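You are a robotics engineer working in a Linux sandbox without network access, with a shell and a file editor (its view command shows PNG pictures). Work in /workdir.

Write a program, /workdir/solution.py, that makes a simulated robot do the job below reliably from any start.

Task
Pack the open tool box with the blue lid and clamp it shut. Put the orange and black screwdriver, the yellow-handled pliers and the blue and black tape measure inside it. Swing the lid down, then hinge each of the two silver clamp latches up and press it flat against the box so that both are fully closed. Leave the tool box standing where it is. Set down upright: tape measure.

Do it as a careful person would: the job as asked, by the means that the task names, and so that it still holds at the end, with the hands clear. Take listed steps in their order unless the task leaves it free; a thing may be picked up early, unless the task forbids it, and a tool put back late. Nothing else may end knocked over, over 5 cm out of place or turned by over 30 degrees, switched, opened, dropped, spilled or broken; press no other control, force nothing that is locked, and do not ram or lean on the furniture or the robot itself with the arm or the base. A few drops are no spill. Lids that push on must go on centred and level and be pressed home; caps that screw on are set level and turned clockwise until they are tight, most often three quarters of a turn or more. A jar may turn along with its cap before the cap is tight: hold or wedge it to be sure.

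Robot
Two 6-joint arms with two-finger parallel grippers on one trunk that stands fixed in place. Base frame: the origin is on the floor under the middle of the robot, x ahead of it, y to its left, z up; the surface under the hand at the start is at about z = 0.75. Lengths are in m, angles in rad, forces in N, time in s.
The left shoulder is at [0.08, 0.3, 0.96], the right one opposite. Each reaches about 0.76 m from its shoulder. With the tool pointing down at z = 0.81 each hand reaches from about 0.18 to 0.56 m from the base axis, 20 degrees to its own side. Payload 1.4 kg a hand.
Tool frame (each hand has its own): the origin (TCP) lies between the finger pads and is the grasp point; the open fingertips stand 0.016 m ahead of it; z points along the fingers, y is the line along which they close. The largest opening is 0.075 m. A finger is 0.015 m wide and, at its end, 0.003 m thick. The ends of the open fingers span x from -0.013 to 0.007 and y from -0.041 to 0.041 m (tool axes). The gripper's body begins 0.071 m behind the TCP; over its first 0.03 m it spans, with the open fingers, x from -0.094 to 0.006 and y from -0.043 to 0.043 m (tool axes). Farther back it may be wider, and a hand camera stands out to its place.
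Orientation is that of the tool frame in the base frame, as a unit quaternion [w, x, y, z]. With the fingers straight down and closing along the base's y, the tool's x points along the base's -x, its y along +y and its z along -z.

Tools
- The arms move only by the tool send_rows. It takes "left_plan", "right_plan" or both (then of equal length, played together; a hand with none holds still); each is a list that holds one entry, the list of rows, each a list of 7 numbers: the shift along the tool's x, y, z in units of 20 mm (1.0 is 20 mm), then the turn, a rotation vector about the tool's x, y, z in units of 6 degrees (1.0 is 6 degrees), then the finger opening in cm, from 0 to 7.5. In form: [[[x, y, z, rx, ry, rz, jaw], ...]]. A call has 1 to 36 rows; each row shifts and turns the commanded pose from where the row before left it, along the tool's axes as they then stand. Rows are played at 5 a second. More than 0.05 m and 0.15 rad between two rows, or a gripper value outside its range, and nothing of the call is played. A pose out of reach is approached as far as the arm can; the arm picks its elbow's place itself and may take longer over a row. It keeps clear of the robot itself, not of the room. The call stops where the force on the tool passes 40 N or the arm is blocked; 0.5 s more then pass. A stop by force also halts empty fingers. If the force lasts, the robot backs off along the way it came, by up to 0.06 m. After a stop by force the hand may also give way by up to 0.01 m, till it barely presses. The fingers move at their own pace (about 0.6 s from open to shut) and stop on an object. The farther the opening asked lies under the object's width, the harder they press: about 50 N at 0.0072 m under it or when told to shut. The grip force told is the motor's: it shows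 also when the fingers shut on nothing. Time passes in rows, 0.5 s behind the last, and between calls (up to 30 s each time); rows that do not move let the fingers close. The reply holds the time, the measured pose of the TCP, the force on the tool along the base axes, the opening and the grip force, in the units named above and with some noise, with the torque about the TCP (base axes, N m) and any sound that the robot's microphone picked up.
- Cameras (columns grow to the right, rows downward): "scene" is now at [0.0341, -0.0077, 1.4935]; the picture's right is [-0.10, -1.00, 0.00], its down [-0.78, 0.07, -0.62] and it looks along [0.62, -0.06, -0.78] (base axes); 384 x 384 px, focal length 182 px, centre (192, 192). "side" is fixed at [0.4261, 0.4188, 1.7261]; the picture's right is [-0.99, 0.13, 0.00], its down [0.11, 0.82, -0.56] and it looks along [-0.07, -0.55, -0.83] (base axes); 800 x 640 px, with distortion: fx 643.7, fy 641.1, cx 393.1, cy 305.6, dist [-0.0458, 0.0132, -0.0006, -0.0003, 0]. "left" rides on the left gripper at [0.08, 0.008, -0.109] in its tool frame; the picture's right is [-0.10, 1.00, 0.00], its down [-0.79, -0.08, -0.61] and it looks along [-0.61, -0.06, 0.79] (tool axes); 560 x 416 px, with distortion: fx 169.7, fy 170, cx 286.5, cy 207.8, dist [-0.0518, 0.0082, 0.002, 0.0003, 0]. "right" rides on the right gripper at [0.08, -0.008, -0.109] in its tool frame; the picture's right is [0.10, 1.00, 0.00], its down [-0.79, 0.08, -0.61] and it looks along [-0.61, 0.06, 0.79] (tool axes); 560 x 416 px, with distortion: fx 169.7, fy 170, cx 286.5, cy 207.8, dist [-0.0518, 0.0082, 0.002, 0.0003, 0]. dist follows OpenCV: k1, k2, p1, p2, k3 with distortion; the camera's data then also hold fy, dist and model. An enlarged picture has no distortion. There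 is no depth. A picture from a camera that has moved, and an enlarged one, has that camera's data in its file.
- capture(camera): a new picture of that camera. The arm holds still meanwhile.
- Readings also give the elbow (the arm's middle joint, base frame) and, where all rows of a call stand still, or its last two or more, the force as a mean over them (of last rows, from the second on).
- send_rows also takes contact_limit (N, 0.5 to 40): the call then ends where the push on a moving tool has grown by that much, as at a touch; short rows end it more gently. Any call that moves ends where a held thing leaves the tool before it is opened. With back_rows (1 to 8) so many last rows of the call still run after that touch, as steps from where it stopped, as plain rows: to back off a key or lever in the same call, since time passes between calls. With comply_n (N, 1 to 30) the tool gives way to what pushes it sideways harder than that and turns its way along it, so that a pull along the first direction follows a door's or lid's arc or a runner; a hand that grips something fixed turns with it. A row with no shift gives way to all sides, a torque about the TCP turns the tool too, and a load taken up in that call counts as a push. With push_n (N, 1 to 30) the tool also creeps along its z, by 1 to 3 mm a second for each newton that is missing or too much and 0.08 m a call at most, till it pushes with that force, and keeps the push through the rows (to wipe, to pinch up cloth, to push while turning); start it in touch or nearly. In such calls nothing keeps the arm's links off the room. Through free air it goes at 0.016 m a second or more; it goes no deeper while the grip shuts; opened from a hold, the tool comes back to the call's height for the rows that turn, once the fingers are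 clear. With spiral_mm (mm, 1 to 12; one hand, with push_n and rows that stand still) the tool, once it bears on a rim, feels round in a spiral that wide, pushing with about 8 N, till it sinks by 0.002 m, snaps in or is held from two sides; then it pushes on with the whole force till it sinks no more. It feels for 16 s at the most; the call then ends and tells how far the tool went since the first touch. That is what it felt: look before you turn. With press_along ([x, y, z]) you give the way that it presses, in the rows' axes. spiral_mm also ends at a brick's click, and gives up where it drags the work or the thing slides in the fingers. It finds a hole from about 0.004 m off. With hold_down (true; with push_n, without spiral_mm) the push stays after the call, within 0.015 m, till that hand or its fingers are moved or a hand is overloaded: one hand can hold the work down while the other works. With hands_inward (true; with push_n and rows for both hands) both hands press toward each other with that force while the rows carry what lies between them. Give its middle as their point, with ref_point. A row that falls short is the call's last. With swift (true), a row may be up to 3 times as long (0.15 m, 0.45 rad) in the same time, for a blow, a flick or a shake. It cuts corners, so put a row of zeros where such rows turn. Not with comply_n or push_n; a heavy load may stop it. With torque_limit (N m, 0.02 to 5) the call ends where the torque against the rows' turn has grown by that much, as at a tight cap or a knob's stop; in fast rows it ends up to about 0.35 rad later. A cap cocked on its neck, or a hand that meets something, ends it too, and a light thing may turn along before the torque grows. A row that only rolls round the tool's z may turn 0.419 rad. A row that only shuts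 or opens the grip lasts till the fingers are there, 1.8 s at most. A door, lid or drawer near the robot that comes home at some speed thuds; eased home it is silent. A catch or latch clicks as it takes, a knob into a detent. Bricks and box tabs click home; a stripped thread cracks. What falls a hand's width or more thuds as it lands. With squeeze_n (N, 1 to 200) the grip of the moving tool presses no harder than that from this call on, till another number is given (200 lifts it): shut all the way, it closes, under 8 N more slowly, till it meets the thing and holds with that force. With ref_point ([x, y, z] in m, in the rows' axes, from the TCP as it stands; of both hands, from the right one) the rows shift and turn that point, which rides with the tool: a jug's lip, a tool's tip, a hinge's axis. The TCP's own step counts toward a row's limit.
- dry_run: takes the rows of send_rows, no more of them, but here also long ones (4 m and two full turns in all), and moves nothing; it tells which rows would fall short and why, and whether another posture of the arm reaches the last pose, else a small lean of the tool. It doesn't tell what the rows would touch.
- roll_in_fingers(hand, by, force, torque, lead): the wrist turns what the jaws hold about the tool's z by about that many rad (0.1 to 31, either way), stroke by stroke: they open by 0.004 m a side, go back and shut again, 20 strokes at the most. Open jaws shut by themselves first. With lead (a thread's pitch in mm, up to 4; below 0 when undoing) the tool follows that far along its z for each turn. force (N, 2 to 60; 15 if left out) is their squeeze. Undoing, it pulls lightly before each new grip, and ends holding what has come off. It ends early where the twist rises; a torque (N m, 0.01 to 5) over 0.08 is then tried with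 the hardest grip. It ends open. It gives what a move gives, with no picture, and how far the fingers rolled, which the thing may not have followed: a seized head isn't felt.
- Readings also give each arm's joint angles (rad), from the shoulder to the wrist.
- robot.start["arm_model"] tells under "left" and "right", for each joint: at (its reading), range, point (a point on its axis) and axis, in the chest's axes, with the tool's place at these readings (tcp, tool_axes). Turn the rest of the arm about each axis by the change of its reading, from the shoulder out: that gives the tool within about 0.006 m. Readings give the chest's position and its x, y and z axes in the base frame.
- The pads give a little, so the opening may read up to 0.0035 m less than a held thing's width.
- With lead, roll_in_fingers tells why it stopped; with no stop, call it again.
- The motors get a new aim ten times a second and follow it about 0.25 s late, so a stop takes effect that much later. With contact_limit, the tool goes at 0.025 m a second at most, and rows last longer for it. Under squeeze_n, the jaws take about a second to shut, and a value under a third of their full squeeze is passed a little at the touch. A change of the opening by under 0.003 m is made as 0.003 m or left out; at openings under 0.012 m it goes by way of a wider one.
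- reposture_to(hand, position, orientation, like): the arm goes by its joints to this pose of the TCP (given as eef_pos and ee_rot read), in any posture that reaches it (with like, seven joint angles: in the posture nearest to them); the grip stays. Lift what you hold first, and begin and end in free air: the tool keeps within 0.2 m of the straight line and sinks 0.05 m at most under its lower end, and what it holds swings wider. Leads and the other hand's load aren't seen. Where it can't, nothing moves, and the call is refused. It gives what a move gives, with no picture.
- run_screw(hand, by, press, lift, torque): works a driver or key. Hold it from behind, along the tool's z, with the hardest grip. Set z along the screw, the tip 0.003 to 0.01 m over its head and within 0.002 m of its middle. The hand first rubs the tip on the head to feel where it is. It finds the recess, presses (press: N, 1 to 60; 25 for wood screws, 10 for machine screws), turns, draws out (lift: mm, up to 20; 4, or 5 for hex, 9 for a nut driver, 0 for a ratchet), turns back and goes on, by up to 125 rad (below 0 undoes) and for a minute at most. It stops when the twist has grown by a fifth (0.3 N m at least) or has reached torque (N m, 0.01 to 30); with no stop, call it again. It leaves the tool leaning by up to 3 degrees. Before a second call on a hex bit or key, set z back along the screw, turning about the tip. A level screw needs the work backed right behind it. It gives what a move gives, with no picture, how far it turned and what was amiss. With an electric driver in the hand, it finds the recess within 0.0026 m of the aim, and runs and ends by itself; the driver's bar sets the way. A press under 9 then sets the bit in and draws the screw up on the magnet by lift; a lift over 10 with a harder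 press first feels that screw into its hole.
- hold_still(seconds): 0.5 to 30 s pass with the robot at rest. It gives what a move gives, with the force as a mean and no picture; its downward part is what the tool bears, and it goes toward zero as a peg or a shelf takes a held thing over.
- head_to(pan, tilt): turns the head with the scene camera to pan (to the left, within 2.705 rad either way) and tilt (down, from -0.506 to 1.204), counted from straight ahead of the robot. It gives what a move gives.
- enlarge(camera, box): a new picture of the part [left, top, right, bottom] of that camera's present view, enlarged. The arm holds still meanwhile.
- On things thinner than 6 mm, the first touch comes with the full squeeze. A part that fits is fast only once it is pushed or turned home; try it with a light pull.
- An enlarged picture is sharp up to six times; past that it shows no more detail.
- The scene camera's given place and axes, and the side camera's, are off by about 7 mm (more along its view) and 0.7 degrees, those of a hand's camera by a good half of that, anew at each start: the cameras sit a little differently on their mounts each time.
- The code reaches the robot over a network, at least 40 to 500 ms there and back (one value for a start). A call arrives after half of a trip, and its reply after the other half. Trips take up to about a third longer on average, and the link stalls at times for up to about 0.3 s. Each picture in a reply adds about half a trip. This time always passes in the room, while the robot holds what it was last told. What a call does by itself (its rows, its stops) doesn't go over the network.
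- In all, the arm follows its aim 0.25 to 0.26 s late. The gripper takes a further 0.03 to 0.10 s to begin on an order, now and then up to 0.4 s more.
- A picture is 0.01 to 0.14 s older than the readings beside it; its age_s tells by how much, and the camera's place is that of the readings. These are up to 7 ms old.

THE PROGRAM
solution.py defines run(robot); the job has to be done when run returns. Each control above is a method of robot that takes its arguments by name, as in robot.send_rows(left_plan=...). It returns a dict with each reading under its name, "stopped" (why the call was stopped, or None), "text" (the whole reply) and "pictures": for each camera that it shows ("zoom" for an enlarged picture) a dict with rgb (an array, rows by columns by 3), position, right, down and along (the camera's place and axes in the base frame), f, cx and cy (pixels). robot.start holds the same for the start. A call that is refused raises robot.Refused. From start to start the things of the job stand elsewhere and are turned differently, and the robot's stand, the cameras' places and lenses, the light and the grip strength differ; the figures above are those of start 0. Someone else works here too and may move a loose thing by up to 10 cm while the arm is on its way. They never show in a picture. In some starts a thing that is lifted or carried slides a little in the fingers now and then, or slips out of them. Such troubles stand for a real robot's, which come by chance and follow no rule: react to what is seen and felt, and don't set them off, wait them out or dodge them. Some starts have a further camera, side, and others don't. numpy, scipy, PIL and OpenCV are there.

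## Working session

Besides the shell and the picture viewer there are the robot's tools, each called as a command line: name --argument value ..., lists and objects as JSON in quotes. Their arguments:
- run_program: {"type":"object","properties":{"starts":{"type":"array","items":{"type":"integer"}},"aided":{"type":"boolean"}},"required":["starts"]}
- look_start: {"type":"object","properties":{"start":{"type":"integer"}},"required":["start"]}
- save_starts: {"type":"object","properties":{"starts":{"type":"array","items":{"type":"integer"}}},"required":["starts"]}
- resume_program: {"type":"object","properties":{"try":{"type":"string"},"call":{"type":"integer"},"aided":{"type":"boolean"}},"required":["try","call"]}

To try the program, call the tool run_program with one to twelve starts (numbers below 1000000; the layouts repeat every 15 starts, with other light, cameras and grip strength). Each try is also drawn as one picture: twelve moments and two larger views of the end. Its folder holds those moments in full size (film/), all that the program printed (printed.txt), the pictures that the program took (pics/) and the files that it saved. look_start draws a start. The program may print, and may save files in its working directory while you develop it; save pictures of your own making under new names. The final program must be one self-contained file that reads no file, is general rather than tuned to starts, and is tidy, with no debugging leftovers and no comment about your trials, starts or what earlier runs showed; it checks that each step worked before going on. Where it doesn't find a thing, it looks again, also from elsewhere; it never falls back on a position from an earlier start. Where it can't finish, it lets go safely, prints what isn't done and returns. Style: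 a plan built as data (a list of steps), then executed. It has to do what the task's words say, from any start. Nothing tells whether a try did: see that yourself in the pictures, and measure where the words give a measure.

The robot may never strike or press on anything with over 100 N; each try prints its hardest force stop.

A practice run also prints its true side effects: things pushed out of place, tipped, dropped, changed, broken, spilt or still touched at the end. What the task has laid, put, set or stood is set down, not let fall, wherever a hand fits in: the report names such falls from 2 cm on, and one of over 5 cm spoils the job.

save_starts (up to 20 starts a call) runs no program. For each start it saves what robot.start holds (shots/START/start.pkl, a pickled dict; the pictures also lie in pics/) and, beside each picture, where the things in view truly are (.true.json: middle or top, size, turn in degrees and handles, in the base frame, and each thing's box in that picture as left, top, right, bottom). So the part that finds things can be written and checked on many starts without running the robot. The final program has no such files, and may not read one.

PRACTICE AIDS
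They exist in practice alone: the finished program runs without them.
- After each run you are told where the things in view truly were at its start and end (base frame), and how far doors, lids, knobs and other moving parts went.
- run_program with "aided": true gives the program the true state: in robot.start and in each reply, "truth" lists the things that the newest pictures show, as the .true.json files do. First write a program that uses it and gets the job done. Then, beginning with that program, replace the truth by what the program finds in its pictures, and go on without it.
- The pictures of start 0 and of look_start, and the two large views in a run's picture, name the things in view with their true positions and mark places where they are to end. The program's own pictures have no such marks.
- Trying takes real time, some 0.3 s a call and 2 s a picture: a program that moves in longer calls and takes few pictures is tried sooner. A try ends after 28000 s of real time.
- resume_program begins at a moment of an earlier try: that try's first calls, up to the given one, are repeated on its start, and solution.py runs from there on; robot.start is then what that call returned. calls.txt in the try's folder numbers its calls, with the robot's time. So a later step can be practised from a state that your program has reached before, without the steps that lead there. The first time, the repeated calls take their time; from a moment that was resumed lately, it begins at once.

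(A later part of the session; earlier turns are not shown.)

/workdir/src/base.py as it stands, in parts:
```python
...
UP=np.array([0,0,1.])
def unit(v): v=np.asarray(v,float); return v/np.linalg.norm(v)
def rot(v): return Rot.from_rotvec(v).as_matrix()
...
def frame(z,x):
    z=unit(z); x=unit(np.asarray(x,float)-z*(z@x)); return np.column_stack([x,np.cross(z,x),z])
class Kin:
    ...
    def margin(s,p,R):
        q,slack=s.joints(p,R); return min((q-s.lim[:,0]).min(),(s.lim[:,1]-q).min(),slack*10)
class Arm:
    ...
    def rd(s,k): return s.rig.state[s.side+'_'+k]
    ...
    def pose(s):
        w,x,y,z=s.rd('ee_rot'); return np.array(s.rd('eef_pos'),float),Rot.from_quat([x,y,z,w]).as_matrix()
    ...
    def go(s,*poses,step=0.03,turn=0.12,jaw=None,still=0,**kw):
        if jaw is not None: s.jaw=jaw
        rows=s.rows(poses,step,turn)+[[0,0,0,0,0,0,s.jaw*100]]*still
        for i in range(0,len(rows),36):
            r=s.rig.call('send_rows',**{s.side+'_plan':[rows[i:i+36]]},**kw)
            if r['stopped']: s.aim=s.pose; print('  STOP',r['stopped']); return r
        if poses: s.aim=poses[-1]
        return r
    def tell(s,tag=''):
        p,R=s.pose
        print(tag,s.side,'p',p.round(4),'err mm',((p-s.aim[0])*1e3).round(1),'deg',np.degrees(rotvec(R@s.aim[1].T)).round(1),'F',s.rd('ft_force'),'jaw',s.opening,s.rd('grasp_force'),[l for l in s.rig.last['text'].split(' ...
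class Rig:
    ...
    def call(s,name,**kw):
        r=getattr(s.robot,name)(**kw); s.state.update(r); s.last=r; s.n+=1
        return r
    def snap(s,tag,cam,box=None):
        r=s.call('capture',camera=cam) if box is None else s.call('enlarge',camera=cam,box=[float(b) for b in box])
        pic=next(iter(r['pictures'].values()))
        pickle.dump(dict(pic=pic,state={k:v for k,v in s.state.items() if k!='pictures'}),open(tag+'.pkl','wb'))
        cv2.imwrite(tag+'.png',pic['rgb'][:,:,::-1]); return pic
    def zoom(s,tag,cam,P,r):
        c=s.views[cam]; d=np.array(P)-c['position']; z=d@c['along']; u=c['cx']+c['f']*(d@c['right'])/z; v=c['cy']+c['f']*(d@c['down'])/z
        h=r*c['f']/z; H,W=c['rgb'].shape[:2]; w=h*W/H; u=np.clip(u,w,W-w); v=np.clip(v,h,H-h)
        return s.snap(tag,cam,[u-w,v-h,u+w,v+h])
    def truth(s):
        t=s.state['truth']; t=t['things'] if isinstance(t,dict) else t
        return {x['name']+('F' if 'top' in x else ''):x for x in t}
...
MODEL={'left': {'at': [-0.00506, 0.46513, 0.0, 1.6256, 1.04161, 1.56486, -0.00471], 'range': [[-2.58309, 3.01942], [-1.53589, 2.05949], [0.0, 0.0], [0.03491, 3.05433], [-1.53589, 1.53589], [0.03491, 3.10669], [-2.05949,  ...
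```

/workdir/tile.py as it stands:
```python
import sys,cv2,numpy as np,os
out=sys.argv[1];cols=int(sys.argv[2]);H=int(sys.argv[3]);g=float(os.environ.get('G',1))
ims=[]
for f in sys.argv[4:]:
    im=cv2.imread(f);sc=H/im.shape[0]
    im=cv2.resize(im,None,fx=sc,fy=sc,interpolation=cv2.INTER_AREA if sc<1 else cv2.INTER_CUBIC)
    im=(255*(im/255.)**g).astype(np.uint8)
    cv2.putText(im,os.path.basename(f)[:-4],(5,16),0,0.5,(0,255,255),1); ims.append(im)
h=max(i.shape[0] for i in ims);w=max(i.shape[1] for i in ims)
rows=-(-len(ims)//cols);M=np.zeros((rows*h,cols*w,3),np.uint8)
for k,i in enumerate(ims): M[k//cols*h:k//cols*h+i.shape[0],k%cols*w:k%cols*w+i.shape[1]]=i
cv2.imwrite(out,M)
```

View /workdir/v/a.png

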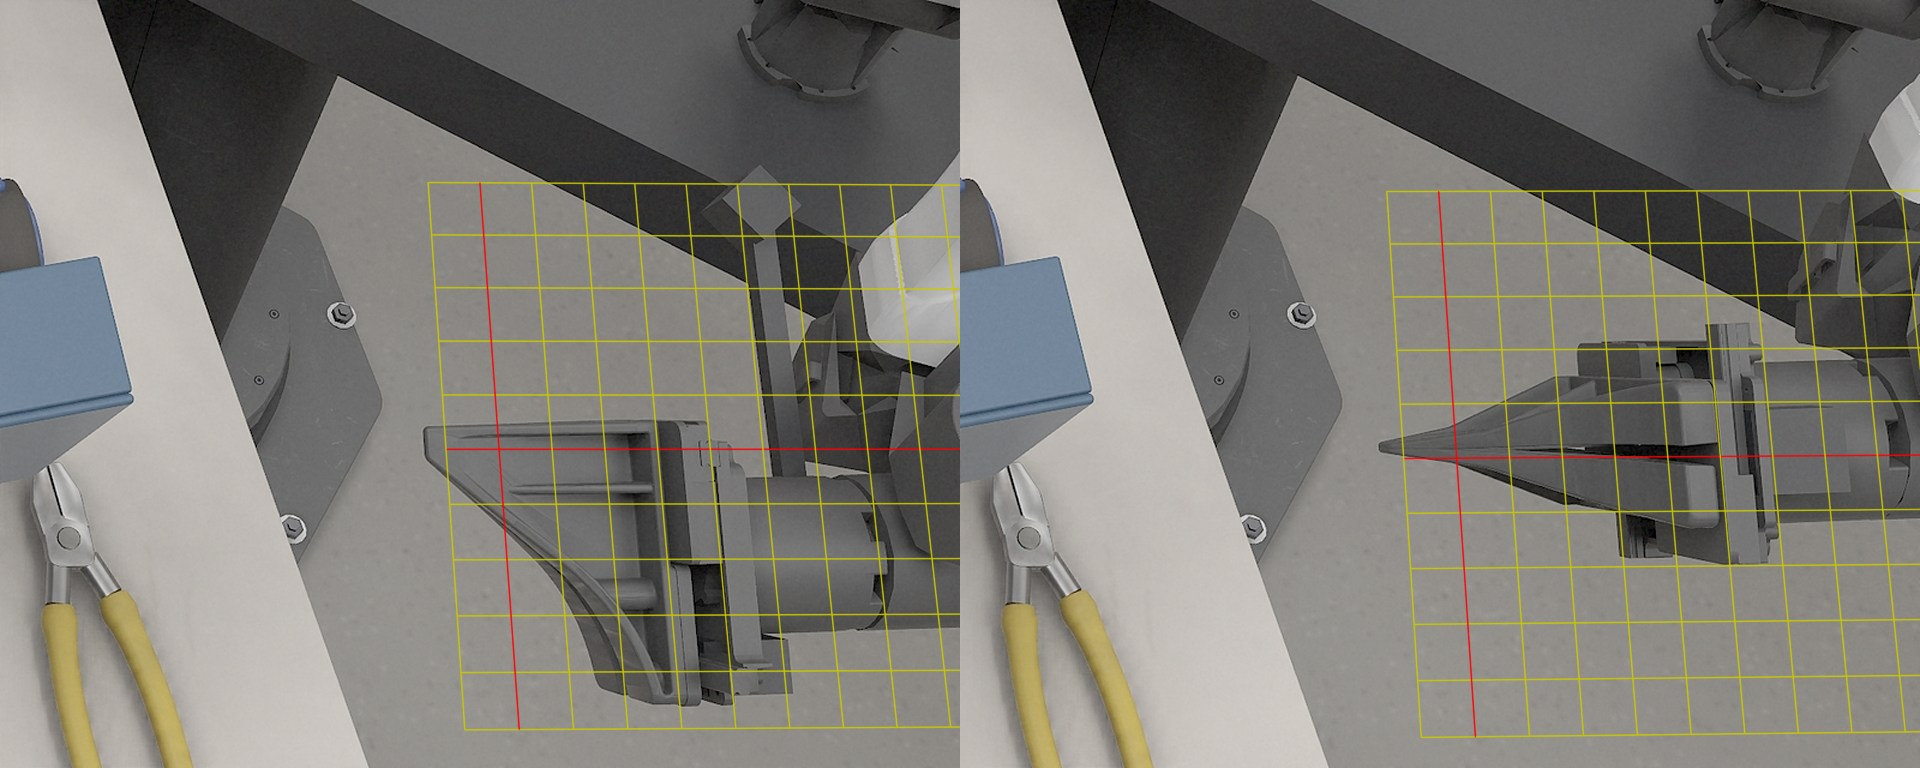

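```bash
cd /workdir; cat >> src/base.py <<'E'
class Box:
    def __init__(s,c,yaw):
        s.o=np.array([c[0],c[1],c[2]]); s.R=rot([0,0,yaw]); s.u,s.v=s.R[:,0],s.R[:,1]
    def at(s,u,v,z): return s.o+s.R@np.array([u,v,z])
    def lid_axes(s,a): return -np.cos(a)*s.v+np.sin(a)*UP, np.sin(a)*s.v+np.cos(a)*UP
    def lid(s,a,u,r,n):
        er,en=s.lid_axes(a); return s.at(u,.102,.124)+r*er+n*en
def true_box(g):
    t=g.truth()['tool boxF']; return Box([*t['top'][:2],t['top'][2]-.004],np.radians(t['yaw']))
def tstate(g):
    T=g.truth(); return [T[n]['now'] if n in T else None for n in('tool box lid','left tool box latch','right tool box latch')],T['tool boxF']['top'],T['tool boxF']['yaw']
LAY={0:(.552,-.198),1:(.587,-.092),3:(.622,-.057),5:(.622,-.127),6:(.516,-.163)}
E
cat > t.py <<'E'
exec(open('/workdir/src/base.py').read())
K={s:Kin(MODEL[s],np.array([0,0,.96])) for s in MODEL}
for phi in(0,20,40):
  for dip in (0,15):
    for sx in(1,-1):
        print(phi,dip,sx,end=': ')
        for k,c in LAY.items():
            B=Box([*c,.75],np.radians(-45)); m=[]
            for a in np.radians([105,80,50,25,5]):
                er,en=B.lid_axes(a); f=np.radians(phi); z=B.u*np.cos(f)-er*np.sin(f); x=np.cross(en,z)
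                z=z*np.cos(np.radians(dip))-en*np.sin(np.radians(dip))*np.cos(a)
                m.append(K['left'].margin(B.lid(a,-.19,.16,.025),frame(z,sx*x)))
            print(k,np.round(m,2),end=' ')
        print()
E
python3 t.py
```

```text
0 0 1: 0 [0.68 0.71 0.56 0.3  0.07] 1 [ 0.71  0.7   0.52  0.19 -0.14] 3 [ 0.7   0.73  0.54  0.2  -0.12] 5 [0.77 0.75 0.57 0.28 0.02] 6 [ 0.63  0.65  0.52  0.2  -0.08] 
0 0 -1: 0 [-0.82 -0.91 -0.38  0.05  0.  ] 1 [-0.82 -0.91 -0.38  0.04 -0.13] 3 [-0.82 -0.91 -0.38  0.05 -0.07] 5 [-0.82 -0.91 -0.38  0.05  0.03] 6 [-0.82 -0.91 -0.38 -0.   -0.17] 
0 15 1: 0 [0.71 0.73 0.78 0.73 0.58] 1 [0.74 0.72 0.68 0.56 0.44] 3 [0.79 0.75 0.76 0.6  0.45] 5 [0.79 0.77 0.81 0.74 0.54] 6 [0.67 0.67 0.6  0.57 0.49] 
0 15 -1: 0 [-0.83 -0.9  -0.36  0.08  0.4 ] 1 [-0.83 -0.9  -0.31  0.15  0.44] 3 [-0.84 -0.9  -0.29  0.19  0.5 ] 5 [-0.83 -0.9  -0.32  0.14  0.47] 6 [-0.83 -0.9  -0.35  0.08  0.39] 
20 0 1: 0 [1.   1.16 1.   0.7  0.26] 1 [0.77 1.11 0.79 0.55 0.03] 3 [0.7  1.02 0.84 0.54 0.01] 5 [0.83 1.17 0.99 0.63 0.17] 6 [0.95 0.96 0.8  0.63 0.13] 
20 0 -1: 0 [-1.01 -0.83 -0.41  0.    0.07] 1 [-1.01 -0.7  -0.32  0.05 -0.12] 3 [-0.95 -0.65 -0.28  0.08 -0.09] 5 [-1.05 -0.73 -0.34  0.05  0.04] 6 [-1.03 -0.81 -0.41 -0.   -0.08] 
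20 15 1: 0 [1.1  1.17 1.07 1.01 0.82] 1 [0.85 1.06 0.89 0.72 0.6 ] 3 [0.78 0.96 0.95 0.73 0.57] 5 [0.92 1.11 1.09 0.93 0.7 ] 6 [1.04 0.97 0.87 0.8  0.75] 
20 15 -1: 0 [-1.   -0.82 -0.4  -0.06  0.24] 1 [-1.02 -0.69 -0.28  0.05  0.34] 3 [-0.97 -0.63 -0.22  0.11  0.39] 5 [-1.07 -0.72 -0.3   0.04  0.33] 6 [-1.02 -0.8  -0.4  -0.07  0.23] 
40 0 1: 0 [0.57 0.88 0.96 0.57 0.39] 1 [0.38 1.   1.12 0.75 0.27] 3 [0.06 0.81 1.14 0.85 0.22] 5 [0.08 0.65 1.16 0.77 0.4 ] 6 [0.93 1.09 0.94 0.52 0.34] 
40 0 -1: 0 [-0.95 -0.8  -0.57 -0.21  0.28] 1 [-0.69 -0.6  -0.39 -0.06  0.02] 3 [-0.6  -0.52 -0.32 -0.    0.  ] 5 [-0.77 -0.64 -0.41 -0.06  0.17] 6 [-0.89 -0.78 -0.58 -0.24  0.16] 
40 15 1: 0 [0.61 0.85 1.09 0.78 0.52] 1 [0.45 0.95 1.23 0.95 0.67] 3 [0.15 0.75 1.27 0.98 0.79] 5 [0.14 0.6  1.14 0.96 0.7 ] 6 [0.96 1.07 1.14 0.75 0.47] 
40 15 -1: 0 [-0.97 -0.79 -0.56 -0.34 -0.04] 1 [-0.73 -0.58 -0.37 -0.15  0.13] 3 [-0.65 -0.5  -0.29 -0.06  0.21] 5 [-0.8  -0.63 -0.39 -0.15  0.14] 6 [-0.92 -0.77 -0.57 -0.37 -0.09] 
```

```bash
cd /workdir; cat > src/e2.py <<'E'
def lidpose(B,a,back=0,r=.16,n=.025):
    a=np.radians(a); er,en=B.lid_axes(a); f=np.radians(20); z=B.u*np.cos(f)-er*np.sin(f); x=np.cross(en,z); d=np.radians(15)
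    z=z*np.cos(d)-en*np.sin(d)*np.cos(a); return B.lid(a,-.19,r,n)-back*unit(z),frame(z,x)
def run(robot):
    g=Rig(robot); g.views=dict(robot.start['pictures']); L,R=g.left,g.right; B=true_box(g)
    p0,R0=L.aim
    L.go((p0+[0,0,.12],R0),lidpose(B,105,.08)); L.tell('pre')
    g.snap('h0','left')
    L.go(lidpose(B,105),step=.01); L.tell('in'); g.snap('h1','left')
    prev=105
    for a in(95,85,75,60,45,30,15,8):
        L.go(*[lidpose(B,b) for b in np.linspace(prev,a,5)[1:]],step=.01); prev=a
        t0=tstate(g); g.snap('s%d'%a,'scene'); p,Q=L.pose
        print(a,t0[0][0],tstate(g),((p-L.aim[0])*1e3).round(1),L.rd('ft_force'))
    g.snap('h2','left'); g.zoom('z2','side',L.pose[0],.15)
    L.go(lidpose(B,8,.06),step=.004); L.tell('out'); g.snap('s0','scene'); print(tstate(g))
    g.snap('h3','left'); g.zoom('z3','side',B.at(0,0,.1),.2); g.zoom('z4','scene',B.at(0,0,.1),.26);g.zoom('z5','scene',B.at(-.11,-.11,.11),.08)
E
cat src/base.py src/e2.py > solution.py
```

```text
(no output)
```

run_program --starts '[1]' --aided true

```text
start 1: the program ran to its end; ended at 28 s after 28 calls; force stops 0; side effects: none; picture: runs/006_start1/film.png
truly, at the start (base frame, m): cross screwdriver middle [0.283, -0.071, 0.765], turned -135.0 degrees; tool box top [0.587, -0.092, 0.754], turned -45.0 degrees; pliers middle [0.56, 0.217, 0.758], turned -135.0 degrees; tape measure middle [0.424, 0.071, 0.783], turned -135.0 degrees; tool box lid middle [0.706, 0.028, 0.965], turned to 105.0 degrees (shut 0.0, open 105.0); left tool box latch middle [0.412, -0.108, 0.832], turned to 90.0 degrees (shut 0.0, open 90.0); right tool box latch middle [0.571, -0.267, 0.832], turned to 90.0 degrees (shut 0.0, open 90.0); test lamp switch middle [0.464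, -0.479, 0.779], turned to 7.0 degrees (shut -7.0, open 7.0); violet test lamp middle [0.495, -0.475, 0.792], turned 97.0 degrees; tool box middle [0.584, -0.095, 0.811], turned -45.0 degrees; tracker power switch middle [0.386, -0.598, 0.8], turned to -7.0 degrees (shut -7.0, open 7.0); violet test lamp cord middle [0.216, -0.544, 0.756]; log key middle [0.35, -0.633, 0.798], slid to -0.0 (shut 0.0, open 0.005); calibration key middle [0.315, -0.668, 0.798], slid to -0.0 (shut 0.0, open 0.005); record key middle [0.279, -0.704, 0.798], slid to -0.0 (shut 0.0, open 0.005)
truly, at the end (base frame, m): cross screwdriver middle [0.283, -0.071, 0.765], turned -135.0 degrees; tool box top [0.595, -0.101, 0.754], turned -44.0 degrees; pliers middle [0.56, 0.217, 0.758], turned -135.0 degrees; tape measure middle [0.424, 0.071, 0.783], turned -135.0 degrees; tool box lid middle [0.593, -0.103, 0.915], turned to -0.0 degrees (shut 0.0, open 105.0); left tool box latch middle [0.42, -0.12, 0.832], turned to 90.0 degrees (shut 0.0, open 90.0); right tool box latch middle [0.581, -0.276, 0.832], turned to 90.0 degrees (shut 0.0, open 90.0); test lamp switch middle [0.464, -0.479, 0.779], turned to 7.0 degrees (shut -7.0, open 7.0); violet test lamp middle [0.495, -0.475, 0.792], turned 97.0 degrees; tool box middle [0.592, -0.104, 0.811], turned -44.0 degrees; tracker power switch middle [0.386, -0.598, 0.8], turned to -7.0 degrees (shut -7.0, open 7.0); violet test lamp cord middle [0.216, -0.544, 0.756]; log key middle [0.35, -0.633, 0.798], slid to -0.0 (shut 0.0, open 0.005); calibration key middle [0.315, -0.668, 0.798], slid to -0.0 (shut 0.0, open 0.005); record key middle [0.279, -0.704, 0.798], slid to -0.0 (shut 0.0, open 0.005)
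truly, parts that move: tool box lid turns from 0 (shut) to 105 (open) degrees: 105 at the start, -0 to 105 on the way, -0 at the end; left tool box latch turns from 0 (shut) to 90 (open) degrees: 90 at the start, 90 to 90 on the way, 90 at the end; right tool box latch turns from 0 (shut) to 90 (open) degrees: 90 at the start, 90 to 90 on the way, 90 at the end; test lamp switch turns from -7 (shut) to 7 (open) degrees: 7 at the start, 7 to 7 on the way, 7 at the end; tracker power switch turns from -7 (shut) to 7 (open) degrees: -7 at the start, -7 to -7 on the way, -7 at the end; log key slides from 0 (shut) to 5 (open) mm: -0 at the start, -0 to -0 on the way, -0 at the end; calibration key slides from 0 (shut) to 5 (open) mm: -0 at the start, -0 to -0 on the way, -0 at the end; record key slides from 0 (shut) to 5 (open) mm: -0 at the start, -0 to -0 on the way, -0 at the end
pre left p [0.5211 0.215  1.0507] err mm [ 1.8 -0.1  0.8] deg [ 0.5 -0.2  0.2] F [2.7, 0.1, 2.0] jaw 0.0751 0.0 ["left joints allow a turn about the tool's z of: [1.92, -2.269]"]
in left p [0.5673 0.1638 1.0237] err mm [-3.8  3.   1.6] deg [ 0.2  0.3 -0.1] F [-5.6, 0.9, -0.3] jaw 0.0751 0.0 ["left joints allow a turn about the tool's z of: [1.92, -2.094]"]
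95 104.5 ([104.5, 90.0, 90.0], [0.586, -0.092, 0.754], -45.0) [ 5.   8.7 -8.2] [10.1, 1.0, 0.1]
85 93.8 ([93.8, 90.0, 90.0], [0.586, -0.092, 0.754], -45.0) [ 5.4  8.5 -3. ] [6.4, 1.3, 1.8]
75 82.5 ([82.5, 90.0, 90.0], [0.586, -0.092, 0.754], -45.0) [5.5 5.  0.8] [4.4, -0.3, 0.9]
60 55.1 ([55.1, 90.0, 90.0], [0.586, -0.092, 0.754], -45.0) [-1.9 -0.8 -7.4] [4.1, -1.3, 0.1]
45 33.3 ([33.3, 90.0, 90.0], [0.586, -0.092, 0.754], -45.0) [ -6.5   1.1 -17.6] [1.5, -1.4, -1.1]
30 15.3 ([15.3, 90.0, 90.0], [0.586, -0.092, 0.754], -45.0) [ -5.2   5.2 -17.7] [1.0, 0.2, -0.5]
15 -0.0 ([-0.0, 90.0, 90.0], [0.592, -0.099, 0.754], -44.0) [-1.3  8.8 -7.9] [-2.9, 4.1, 3.3]
8 -0.0 ([-0.0, 90.0, 90.0], [0.595, -0.101, 0.754], -44.0) [ 0.8  9.  -1.2] [-2.2, 2.5, 4.7]
out left p [0.3668 0.0294 0.9396] err mm [ 2.5 -1.7  0.6] deg [ 0.  -0.3 -0.2] F [2.0, -2.3, -1.6] jaw 0.0751 0.1 ["left joints allow a turn about the tool's z of: [0.698, -3.316]"]
([-0.0, 90.0, 90.0], [0.595, -0.101, 0.754], -44.0)
```

```bash
cd /workdir; P=runs/006_start1; G=0.6 python3 tile.py v/a.png 3 450 $P/h[0-3].png $P/z2.png $P/s30.png $P/z[345].png
```

```text
(no output)
```

View /workdir/v/a.png

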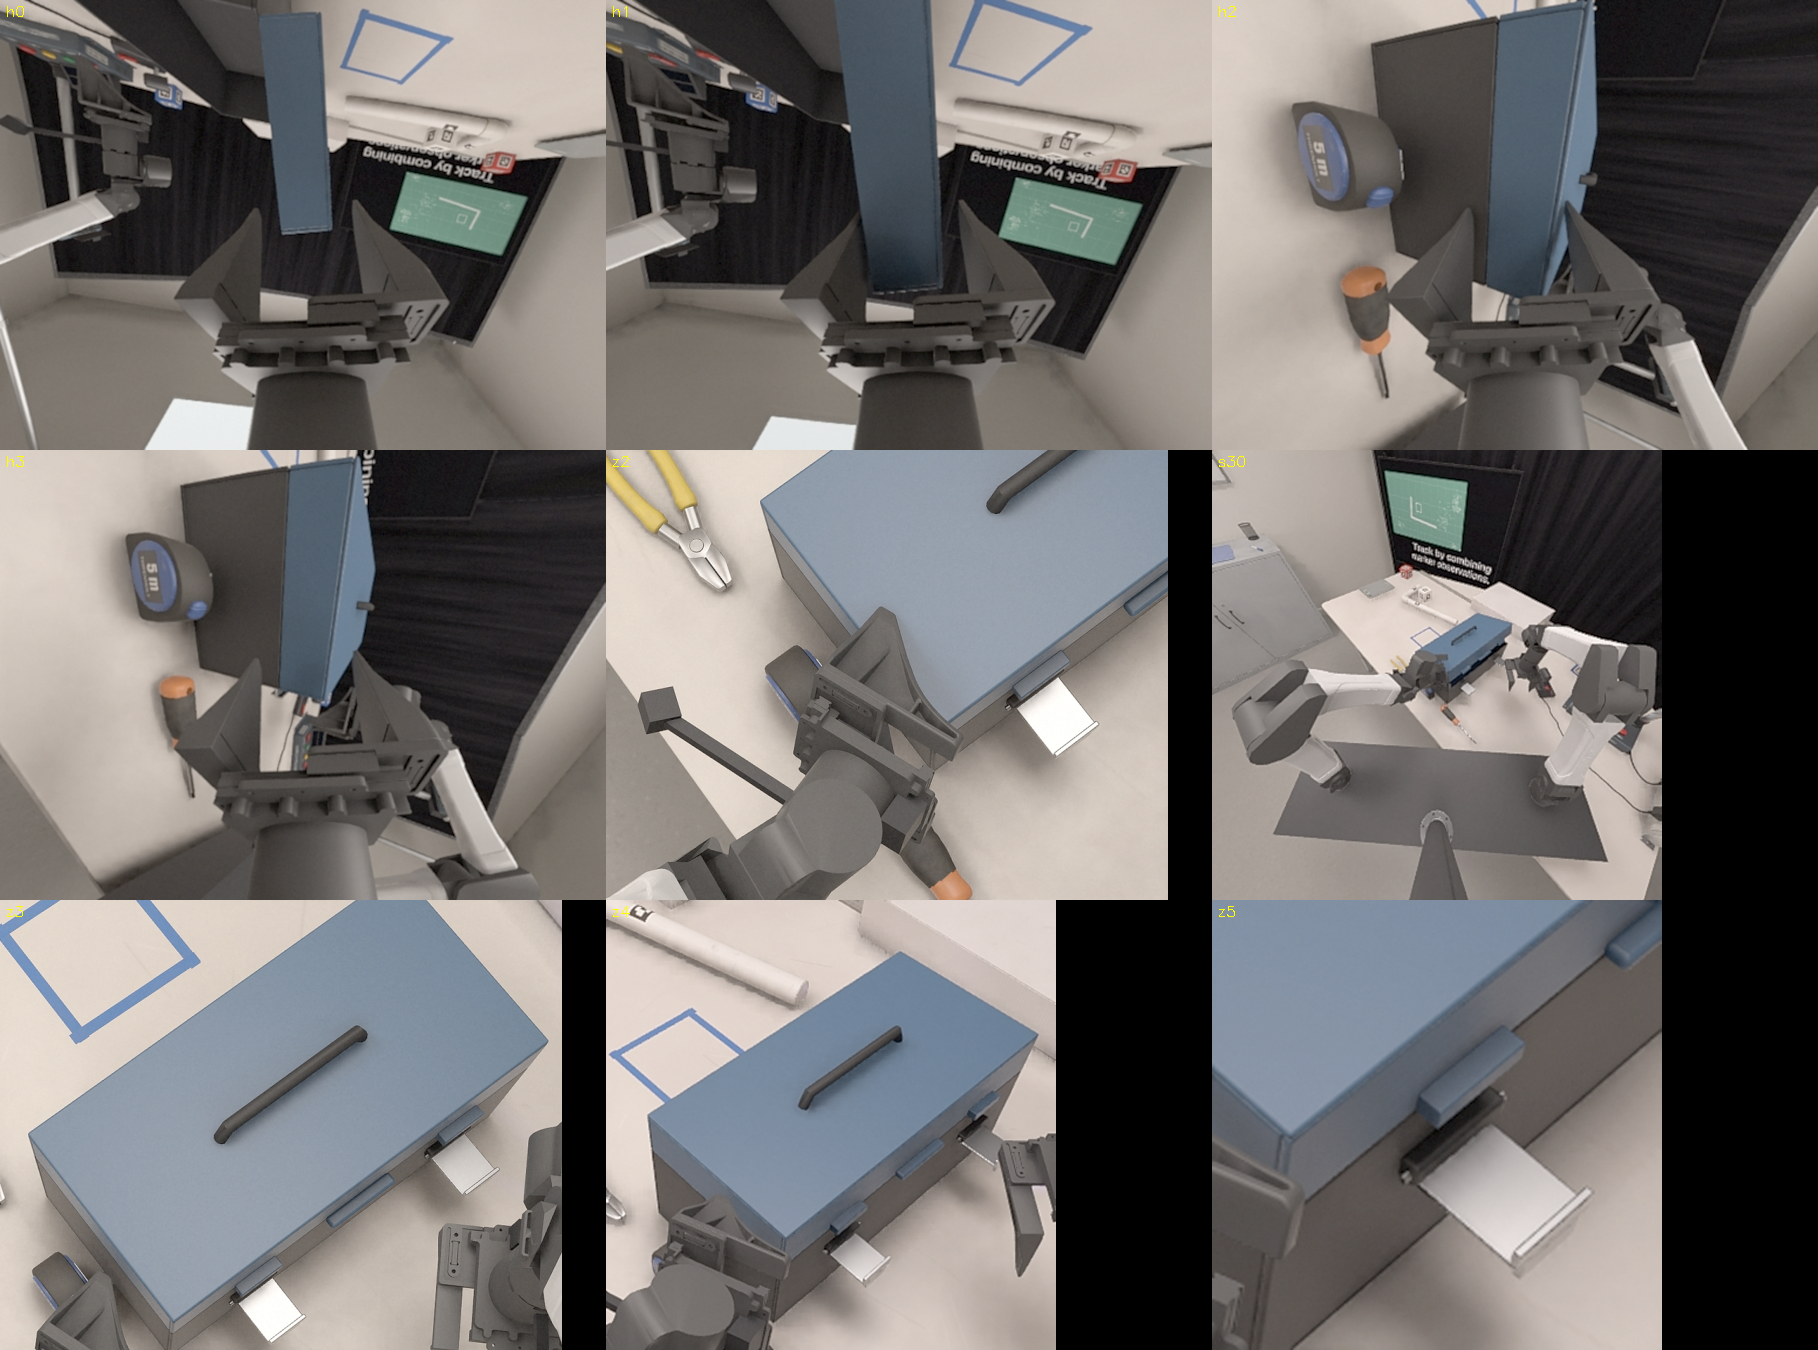

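```bash
cd /workdir; tail -8 runs/006_start1/calls.txt
cat > src/e3.py <<'E'
def run(robot):
    import pickle
    g=Rig(robot); L,R=g.left,g.right
    g.views={c:g.snap('v'+c,c) for c in('scene','side')}
    B=true_box(g)
    L.go((L.aim[0]+[-.02,.15,.1],L.aim[1]))
    U=.112
    def tip(a,r=.048,n=-.004,u=U):
        a=np.radians(a); e=-np.sin(a)*B.v+np.cos(a)*UP; m=np.cos(a)*B.v+np.sin(a)*UP
        return B.at(u,-.105,.091)+r*e+n*m
    th=np.radians(45); z=B.v*np.cos(th)-UP*np.sin(th); Q=frame(z,-UP)
    # side look at the latch profile
    zz=unit(-B.u*.8+B.v*.1-UP*.8)
    R.go((R.aim[0]+[0,0,.06],R.aim[1]),(tip(90)-.06*z,Q),jaw=.06); R.tell('pre')
    g.snap('h0','right',[180,100,390,256])
    R.go((tip(90)-.008*z,Q),step=.01); R.tell('in'); g.snap('h1','right',[180,100,390,256])
    R.go(jaw=0,still=3,squeeze_n=6); R.tell('grip'); g.snap('h2','right',[180,100,390,256]); g.zoom('z2','side',tip(90),.07)
    for a in(75,60,45,30):
        R.go((tip(a+7)-.008*z,Q),(tip(a)-.008*z,Q),step=.004); R.tell(a); print(tstate(g))
    g.snap('h3','right',[180,100,390,256])
    R.go(jaw=.06,still=3); print(tstate(g)); g.call('hold_still',seconds=1); print(tstate(g))
    R.go((R.aim[0]-.05*z,Q),step=.01); R.go(jaw=0,still=3); print(tstate(g)); g.snap('h4','right',[180,100,390,256])
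    P=tip(0,.036,0)-.016*z
    R.go((P-.05*B.v,Q))
    for d in(.03,.02,.01,.005,0,-.005,-.01,-.015,-.02,-.03):
        R.go((P-d*B.v,Q),step=.004); R.tell(d); print(tstate(g))
    g.snap('h5','right',[180,100,390,256]); g.zoom('z5','side',tip(0),.07)
    R.go((P-.05*B.v,Q)); print(tstate(g));  g.snap('h6','right',[180,100,390,256]); g.zoom('z6','scene',tip(0),.07)
E
sed -i "s/if not l.startswith(('left_','right_','chest','head','clock'))/if not l.startswith(('left_','right_','chest','head','clock')) and 'joints allow' not in l/" src/base.py
cat src/base.py src/e3.py > solution.py
```

```text
21 23.1 s capture
22 23.4 s enlarge
23 27.1 s send_rows
24 27.2 s capture
25 27.4 s capture
26 27.6 s enlarge
27 27.8 s enlarge
28 28.0 s enlarge
```

resume_program --try "runs/006_start1" --call 23 --aided true

```text
start 1: the program crashed; ended at 28 s after 2 calls; force stops 0; side effects: none; picture: runs/007_start1/film.png
truly, at the start (base frame, m): cross screwdriver middle [0.283, -0.071, 0.765], turned -135.0 degrees; tool box top [0.587, -0.092, 0.754], turned -45.0 degrees; pliers middle [0.56, 0.217, 0.758], turned -135.0 degrees; tape measure middle [0.424, 0.071, 0.783], turned -135.0 degrees; tool box lid middle [0.706, 0.028, 0.965], turned to 105.0 degrees (shut 0.0, open 105.0); left tool box latch middle [0.412, -0.108, 0.832], turned to 90.0 degrees (shut 0.0, open 90.0); right tool box latch middle [0.571, -0.267, 0.832], turned to 90.0 degrees (shut 0.0, open 90.0); test lamp switch middle [0.464, -0.479, 0.779], turned to 7.0 degrees (shut -7.0, open 7.0); violet test lamp middle [0.495, -0.475, 0.792], turned 97.0 degrees; tool box middle [0.584, -0.095, 0.811], turned -45.0 degrees; tracker power switch middle [0.386, -0.598, 0.8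], turned to -7.0 degrees (shut -7.0, open 7.0); violet test lamp cord middle [0.216, -0.544, 0.756]; log key middle [0.35, -0.633, 0.798], slid to -0.0 (shut 0.0, open 0.005); calibration key middle [0.315, -0.668, 0.798], slid to -0.0 (shut 0.0, open 0.005); record key middle [0.279, -0.704, 0.798], slid to -0.0 (shut 0.0, open 0.005)
truly, at the end (base frame, m): cross screwdriver middle [0.283, -0.071, 0.765], turned -135.0 degrees; pliers middle [0.56, 0.217, 0.758], turned -135.0 degrees; tape measure middle [0.424, 0.071, 0.783], turned -135.0 degrees; tool box lid middle [0.593, -0.103, 0.915], turned to -0.0 degrees (shut 0.0, open 105.0); left tool box latch middle [0.42, -0.12, 0.832], turned to 90.0 degrees (shut 0.0, open 90.0); right tool box latch middle [0.581, -0.276, 0.832], turned to 90.0 degrees (shut 0.0, open 90.0); test lamp switch middle [0.464, -0.479, 0.779], turned to 7.0 degrees (shut -7.0, open 7.0); violet test lamp middle [0.495, -0.475, 0.792], turned 97.0 degrees; tool box middle [0.592, -0.104, 0.811], turned -44.0 degrees; tracker power switch middle [0.386, -0.598, 0.8], turned to -7.0 degrees (shut -7.0, open 7.0); violet test lamp cord middle [0.216, -0.544, 0.756]; log key middle [0.35, -0.633, 0.798], slid to -0.0 (shut 0.0, open 0.005); calibration key middle [0.315, -0.668, 0.798], slid to -0.0 (shut 0.0, open 0.005); record key middle [0.279, -0.704, 0.798], slid to -0.0 (shut 0.0, open 0.005)
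truly, parts that move: tool box lid turns from 0 (shut) to 105 (open) degrees: 105 at the start, -0 to 105 on the way, -0 at the end; left tool box latch turns from 0 (shut) to 90 (open) degrees: 90 at the start, 90 to 90 on the way, 90 at the end; right tool box latch turns from 0 (shut) to 90 (open) degrees: 90 at the start, 90 to 90 on the way, 90 at the end; test lamp switch turns from -7 (shut) to 7 (open) degrees: 7 at the start, 7 to 7 on the way, 7 at the end; tracker power switch turns from -7 (shut) to 7 (open) degrees: -7 at the start, -7 to -7 on the way, -7 at the end; log key slides from 0 (shut) to 5 (open) mm: -0 at the start, -0 to -0 on the way, -0 at the end; calibration key slides from 0 (shut) to 5 (open) mm: -0 at the start, -0 to -0 on the way, -0 at the end; record key slides from 0 (shut) to 5 (open) mm: -0 at the start, -0 to -0 on the way, -0 at the end
Traceback (most recent call last):
  File "solution.py", line 99, in run
    B=true_box(g)
  File "solution.py", line 91, in true_box
    t=g.truth()['tool boxF']; return Box([*t['top'][:2],t['top'][2]-.004],np.radians(t['yaw']))
      ~~~~~~~~~^^^^^^^^^^^^^
KeyError: 'tool boxF'
```

```bash
cd /workdir; python3 - <<'E'
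s=open('src/base.py').read()
s=s.replace("""t=g.truth()['tool boxF']; return Box([*t['top'][:2],t['top'][2]-.004],np.radians(t['yaw']))""","""t=g.truth()['tool box']; B=Box([*t['centre'][:2],t['foot_top_z'][0]],np.radians(t['yaw'])); B.o=B.o+.0045*B.v; return B""")
s=s.replace("T['tool boxF']['top'],T['tool boxF']['yaw']","T['tool box']['centre'],T['tool box']['yaw']")
open('src/base.py','w').write(s)
E
cat src/base.py src/e3.py > solution.py
```

```text
(no output)
```

resume_program --try "runs/006_start1" --call 23 --aided true

```text
start 1: the program ran to its end; ended at 70 s after 36 calls; force stops 0; side effects: none; picture: runs/008_start1/film.png
truly, at the start (base frame, m): cross screwdriver middle [0.283, -0.071, 0.765], turned -135.0 degrees; tool box top [0.587, -0.092, 0.754], turned -45.0 degrees; pliers middle [0.56, 0.217, 0.758], turned -135.0 degrees; tape measure middle [0.424, 0.071, 0.783], turned -135.0 degrees; tool box lid middle [0.706, 0.028, 0.965], turned to 105.0 degrees (shut 0.0, open 105.0); left tool box latch middle [0.412, -0.108, 0.832], turned to 90.0 degrees (shut 0.0, open 90.0); right tool box latch middle [0.571, -0.267, 0.832], turned to 90.0 degrees (shut 0.0, open 90.0); test lamp switch middle [0.464, -0.479, 0.779], turned to 7.0 degrees (shut -7.0, open 7.0); violet test lamp middle [0.495, -0.475, 0.792], turned 97.0 degrees; tool box middle [0.584, -0.095, 0.811], turned -45.0 degrees; tracker power switch middle [0.386, -0.598, 0.8], turned to -7.0 degrees (shut -7.0, open 7.0); violet test lamp cord middle [0.216, -0.544, 0.756]; log key middle [0.35, -0.633, 0.798], slid to -0.0 (shut 0.0, open 0.005); calibration key middle [0.315, -0.668, 0.798], slid to -0.0 (shut 0.0, open 0.005); record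 key middle [0.279, -0.704, 0.798], slid to -0.0 (shut 0.0, open 0.005)
truly, at the end (base frame, m): cross screwdriver middle [0.283, -0.071, 0.765], turned -135.0 degrees; pliers middle [0.56, 0.217, 0.758], turned -135.0 degrees; tape measure middle [0.424, 0.071, 0.783], turned -135.0 degrees; tool box lid middle [0.606, -0.089, 0.915], turned to -0.0 degrees (shut 0.0, open 105.0); left tool box latch middle [0.435, -0.117, 0.832], turned to 90.0 degrees (shut 0.0, open 90.0); right tool box latch middle [0.604, -0.264, 0.843], turned to 70.2 degrees (shut 0.0, open 90.0); violet test lamp middle [0.495, -0.475, 0.792], turned 97.0 degrees; tool box middle [0.605, -0.091, 0.811], turned -40.0 degrees; tracker power switch middle [0.386, -0.598, 0.8], turned to -7.0 degrees (shut -7.0, open 7.0); log key middle [0.35, -0.633, 0.798], slid to -0.0 (shut 0.0, open 0.005); blue marker box middle [0.598, -0.697, 0.784], turned -147.0 degrees; violet test lamp cord middle [0.216, -0.544, 0.756]
truly, parts that move: tool box lid turns from 0 (shut) to 105 (open) degrees: 105 at the start, -0 to 105 on the way, -0 at the end; left tool box latch turns from 0 (shut) to 90 (open) degrees: 90 at the start, 90 to 90 on the way, 90 at the end; right tool box latch turns from 0 (shut) to 90 (open) degrees: 90 at the start, 60.3 to 90 on the way, 70.2 at the end; test lamp switch turns from -7 (shut) to 7 (open) degrees: 7 at the start, 7 to 7 on the way, 7 at the end; tracker power switch turns from -7 (shut) to 7 (open) degrees: -7 at the start, -7 to -7 on the way, -7 at the end; log key slides from 0 (shut) to 5 (open) mm: -0 at the start, -0 to -0 on the way, -0 at the end; calibration key slides from 0 (shut) to 5 (open) mm: -0 at the start, -0 to -0 on the way, -0 at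 the end; record key slides from 0 (shut) to 5 (open) mm: -0 at the start, -0 to -0 on the way, -0 at the end
-0.104, 0.811], -44.0)
60 right p [ 0.5646 -0.292   0.8543] err mm [ -4.   -2.5 -12.9] deg [-0.2  0.9  0.1] F [-1.1, -0.1, -4.8] jaw 0.0401 5.5 []
([-0.0, 90.0, 82.1], [0.592, -0.104, 0.811], -44.0)
45 right p [ 0.5661 -0.2906  0.863 ] err mm [ -7.2  -6.  -14.8] deg [-0.7  2.3 -0.7] F [-1.8, -0.6, -2.8] jaw 0.0401 6.0 []
([-0.0, 90.0, 72.1], [0.592, -0.104, 0.811], -44.0)
30 right p [ 0.569  -0.2873  0.872 ] err mm [-10.7  -9.4 -14.2] deg [-1.3  2.8 -0.9] F [-5.4, -0.9, -2.6] jaw 0.0401 5.8 []
([-0.0, 90.0, 60.4], [0.592, -0.104, 0.811], -44.0)
([-0.0, 90.0, 60.3], [0.592, -0.104, 0.811], -44.0)
([-0.0, 90.0, 60.3], [0.592, -0.104, 0.811], -44.0)
([-0.0, 90.0, 60.3], [0.592, -0.104, 0.811], -44.0)
0.03 right p [ 0.5716 -0.2834  0.8912] err mm [-2.5  0.4  2.9] deg [ 0.2 -0.4  0.1] F [-6.4, 1.2, 0.2] jaw 0.0 10.9 []
([-0.0, 90.0, 60.3], [0.592, -0.104, 0.811], -44.0)
0.02 right p [ 0.58   -0.2763  0.8911] err mm [-1.   0.3  2.8] deg [ 0.1 -0.6  0.1] F [-5.1, -0.2, 0.0] jaw 0.0 10.7 []
([-0.0, 90.0, 60.3], [0.592, -0.104, 0.811], -44.0)
0.01 right p [ 0.5874 -0.271   0.8913] err mm [-0.5 -1.6  3. ] deg [-0.  -0.6 -0.1] F [-7.3, -0.8, -0.7] jaw 0.0 11.0 []
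([-0.0, 90.0, 60.3], [0.592, -0.104, 0.811], -44.0)
0.005 right p [ 0.5885 -0.2712  0.8883] err mm [-2.9 -5.4 -0. ] deg [-0.4  0.4 -0.6] F [-7.0, -0.5, -0.3] jaw 0.0 11.0 []
([-0.0, 90.0, 60.3], [0.592, -0.104, 0.811], -44.0)
0 right p [ 0.5882 -0.2697  0.8851] err mm [-6.7 -7.5 -3.2] deg [-0.7  1.1 -1. ] F [-8.3, -0.7, -1.1] jaw 0.0 11.1 []
([-0.0, 90.0, 60.3], [0.592, -0.104, 0.811], -44.0)
-0.005 right p [ 0.5897 -0.2677  0.8843] err mm [-8.7 -9.1 -4. ] deg [-0.9  1.9 -1.2] F [-4.7, -2.7, -0.4] jaw 0.0 11.2 []
([-0.0, 90.0, 60.3], [0.593, -0.104, 0.811], -44.0)
-0.01 right p [ 0.5935 -0.2653  0.8844] err mm [ -8.3 -10.3  -3.9] deg [-1.1  1.8 -1.3] F [-9.7, -0.7, -1.4] jaw 0.0 11.4 []
([-0.0, 90.0, 60.4], [0.595, -0.102, 0.811], -43.0)
-0.015 right p [ 0.5977 -0.2627  0.8844] err mm [ -7.6 -11.3  -3.9] deg [-1.3  1.8 -1.4] F [-7.7, -1.5, -1.6] jaw 0.0 10.9 []
([-0.0, 90.0, 60.4], [0.597, -0.099, 0.811], -43.0)
-0.02 right p [ 0.6027 -0.2593  0.8843] err mm [ -6.1 -11.5  -4. ] deg [-1.3  1.5 -1.6] F [-8.3, -2.6, -0.7] jaw 0.0 11.1 []
([-0.0, 90.0, 60.4], [0.6, -0.096, 0.811], -42.0)
-0.03 right p [ 0.6108 -0.253   0.8845] err mm [ -4.9 -12.3  -3.8] deg [-1.4  1.2 -1.6] F [-8.2, -2.4, -1.0] jaw 0.0 11.2 []
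([-0.0, 90.0, 60.4], [0.605, -0.09, 0.811], -40.0)
([-0.0, 90.0, 70.2], [0.605, -0.091, 0.811], -40.0)
```

```bash
cd /workdir; P=runs/008_start1; head -7 $P/printed.txt; G=0.6 python3 tile.py v/a.png 3 400 $P/h[0-5].png $P/z[256].png
```

```text
pre right p [ 0.5371 -0.3175  0.88  ] err mm [-2.8  1.6  0.6] deg [-0.2  0.5 -0.2] F [-7.8, 3.3, -0.3] jaw 0.0598 0.1 []
in right p [ 0.5622 -0.2919  0.8453] err mm [-3.3  0.8  2.6] deg [0.1 0.1 0.2] F [-6.1, -0.1, 1.8] jaw 0.0598 0.0 []
grip right p [ 0.5647 -0.2922  0.8463] err mm [-0.8  0.5  3.6] deg [-0.  -0.3  0.2] F [-1.6, 0.3, 0.2] jaw 0.0401 6.2 []
75 right p [ 0.5646 -0.2921  0.8483] err mm [-1.3  0.2 -6.9] deg [-0.  -0.   0.3] F [-1.7, 0.1, -2.7] jaw 0.0401 6.1 []
([-0.0, 90.0, 88.4], [0.592, -0.104, 0.811], -44.0)
60 right p [ 0.5646 -0.292   0.8543] err mm [ -4.   -2.5 -12.9] deg [-0.2  0.9  0.1] F [-1.1, -0.1, -4.8] jaw 0.0401 5.5 []
([-0.0, 90.0, 82.1], [0.592, -0.104, 0.811], -44.0)
```

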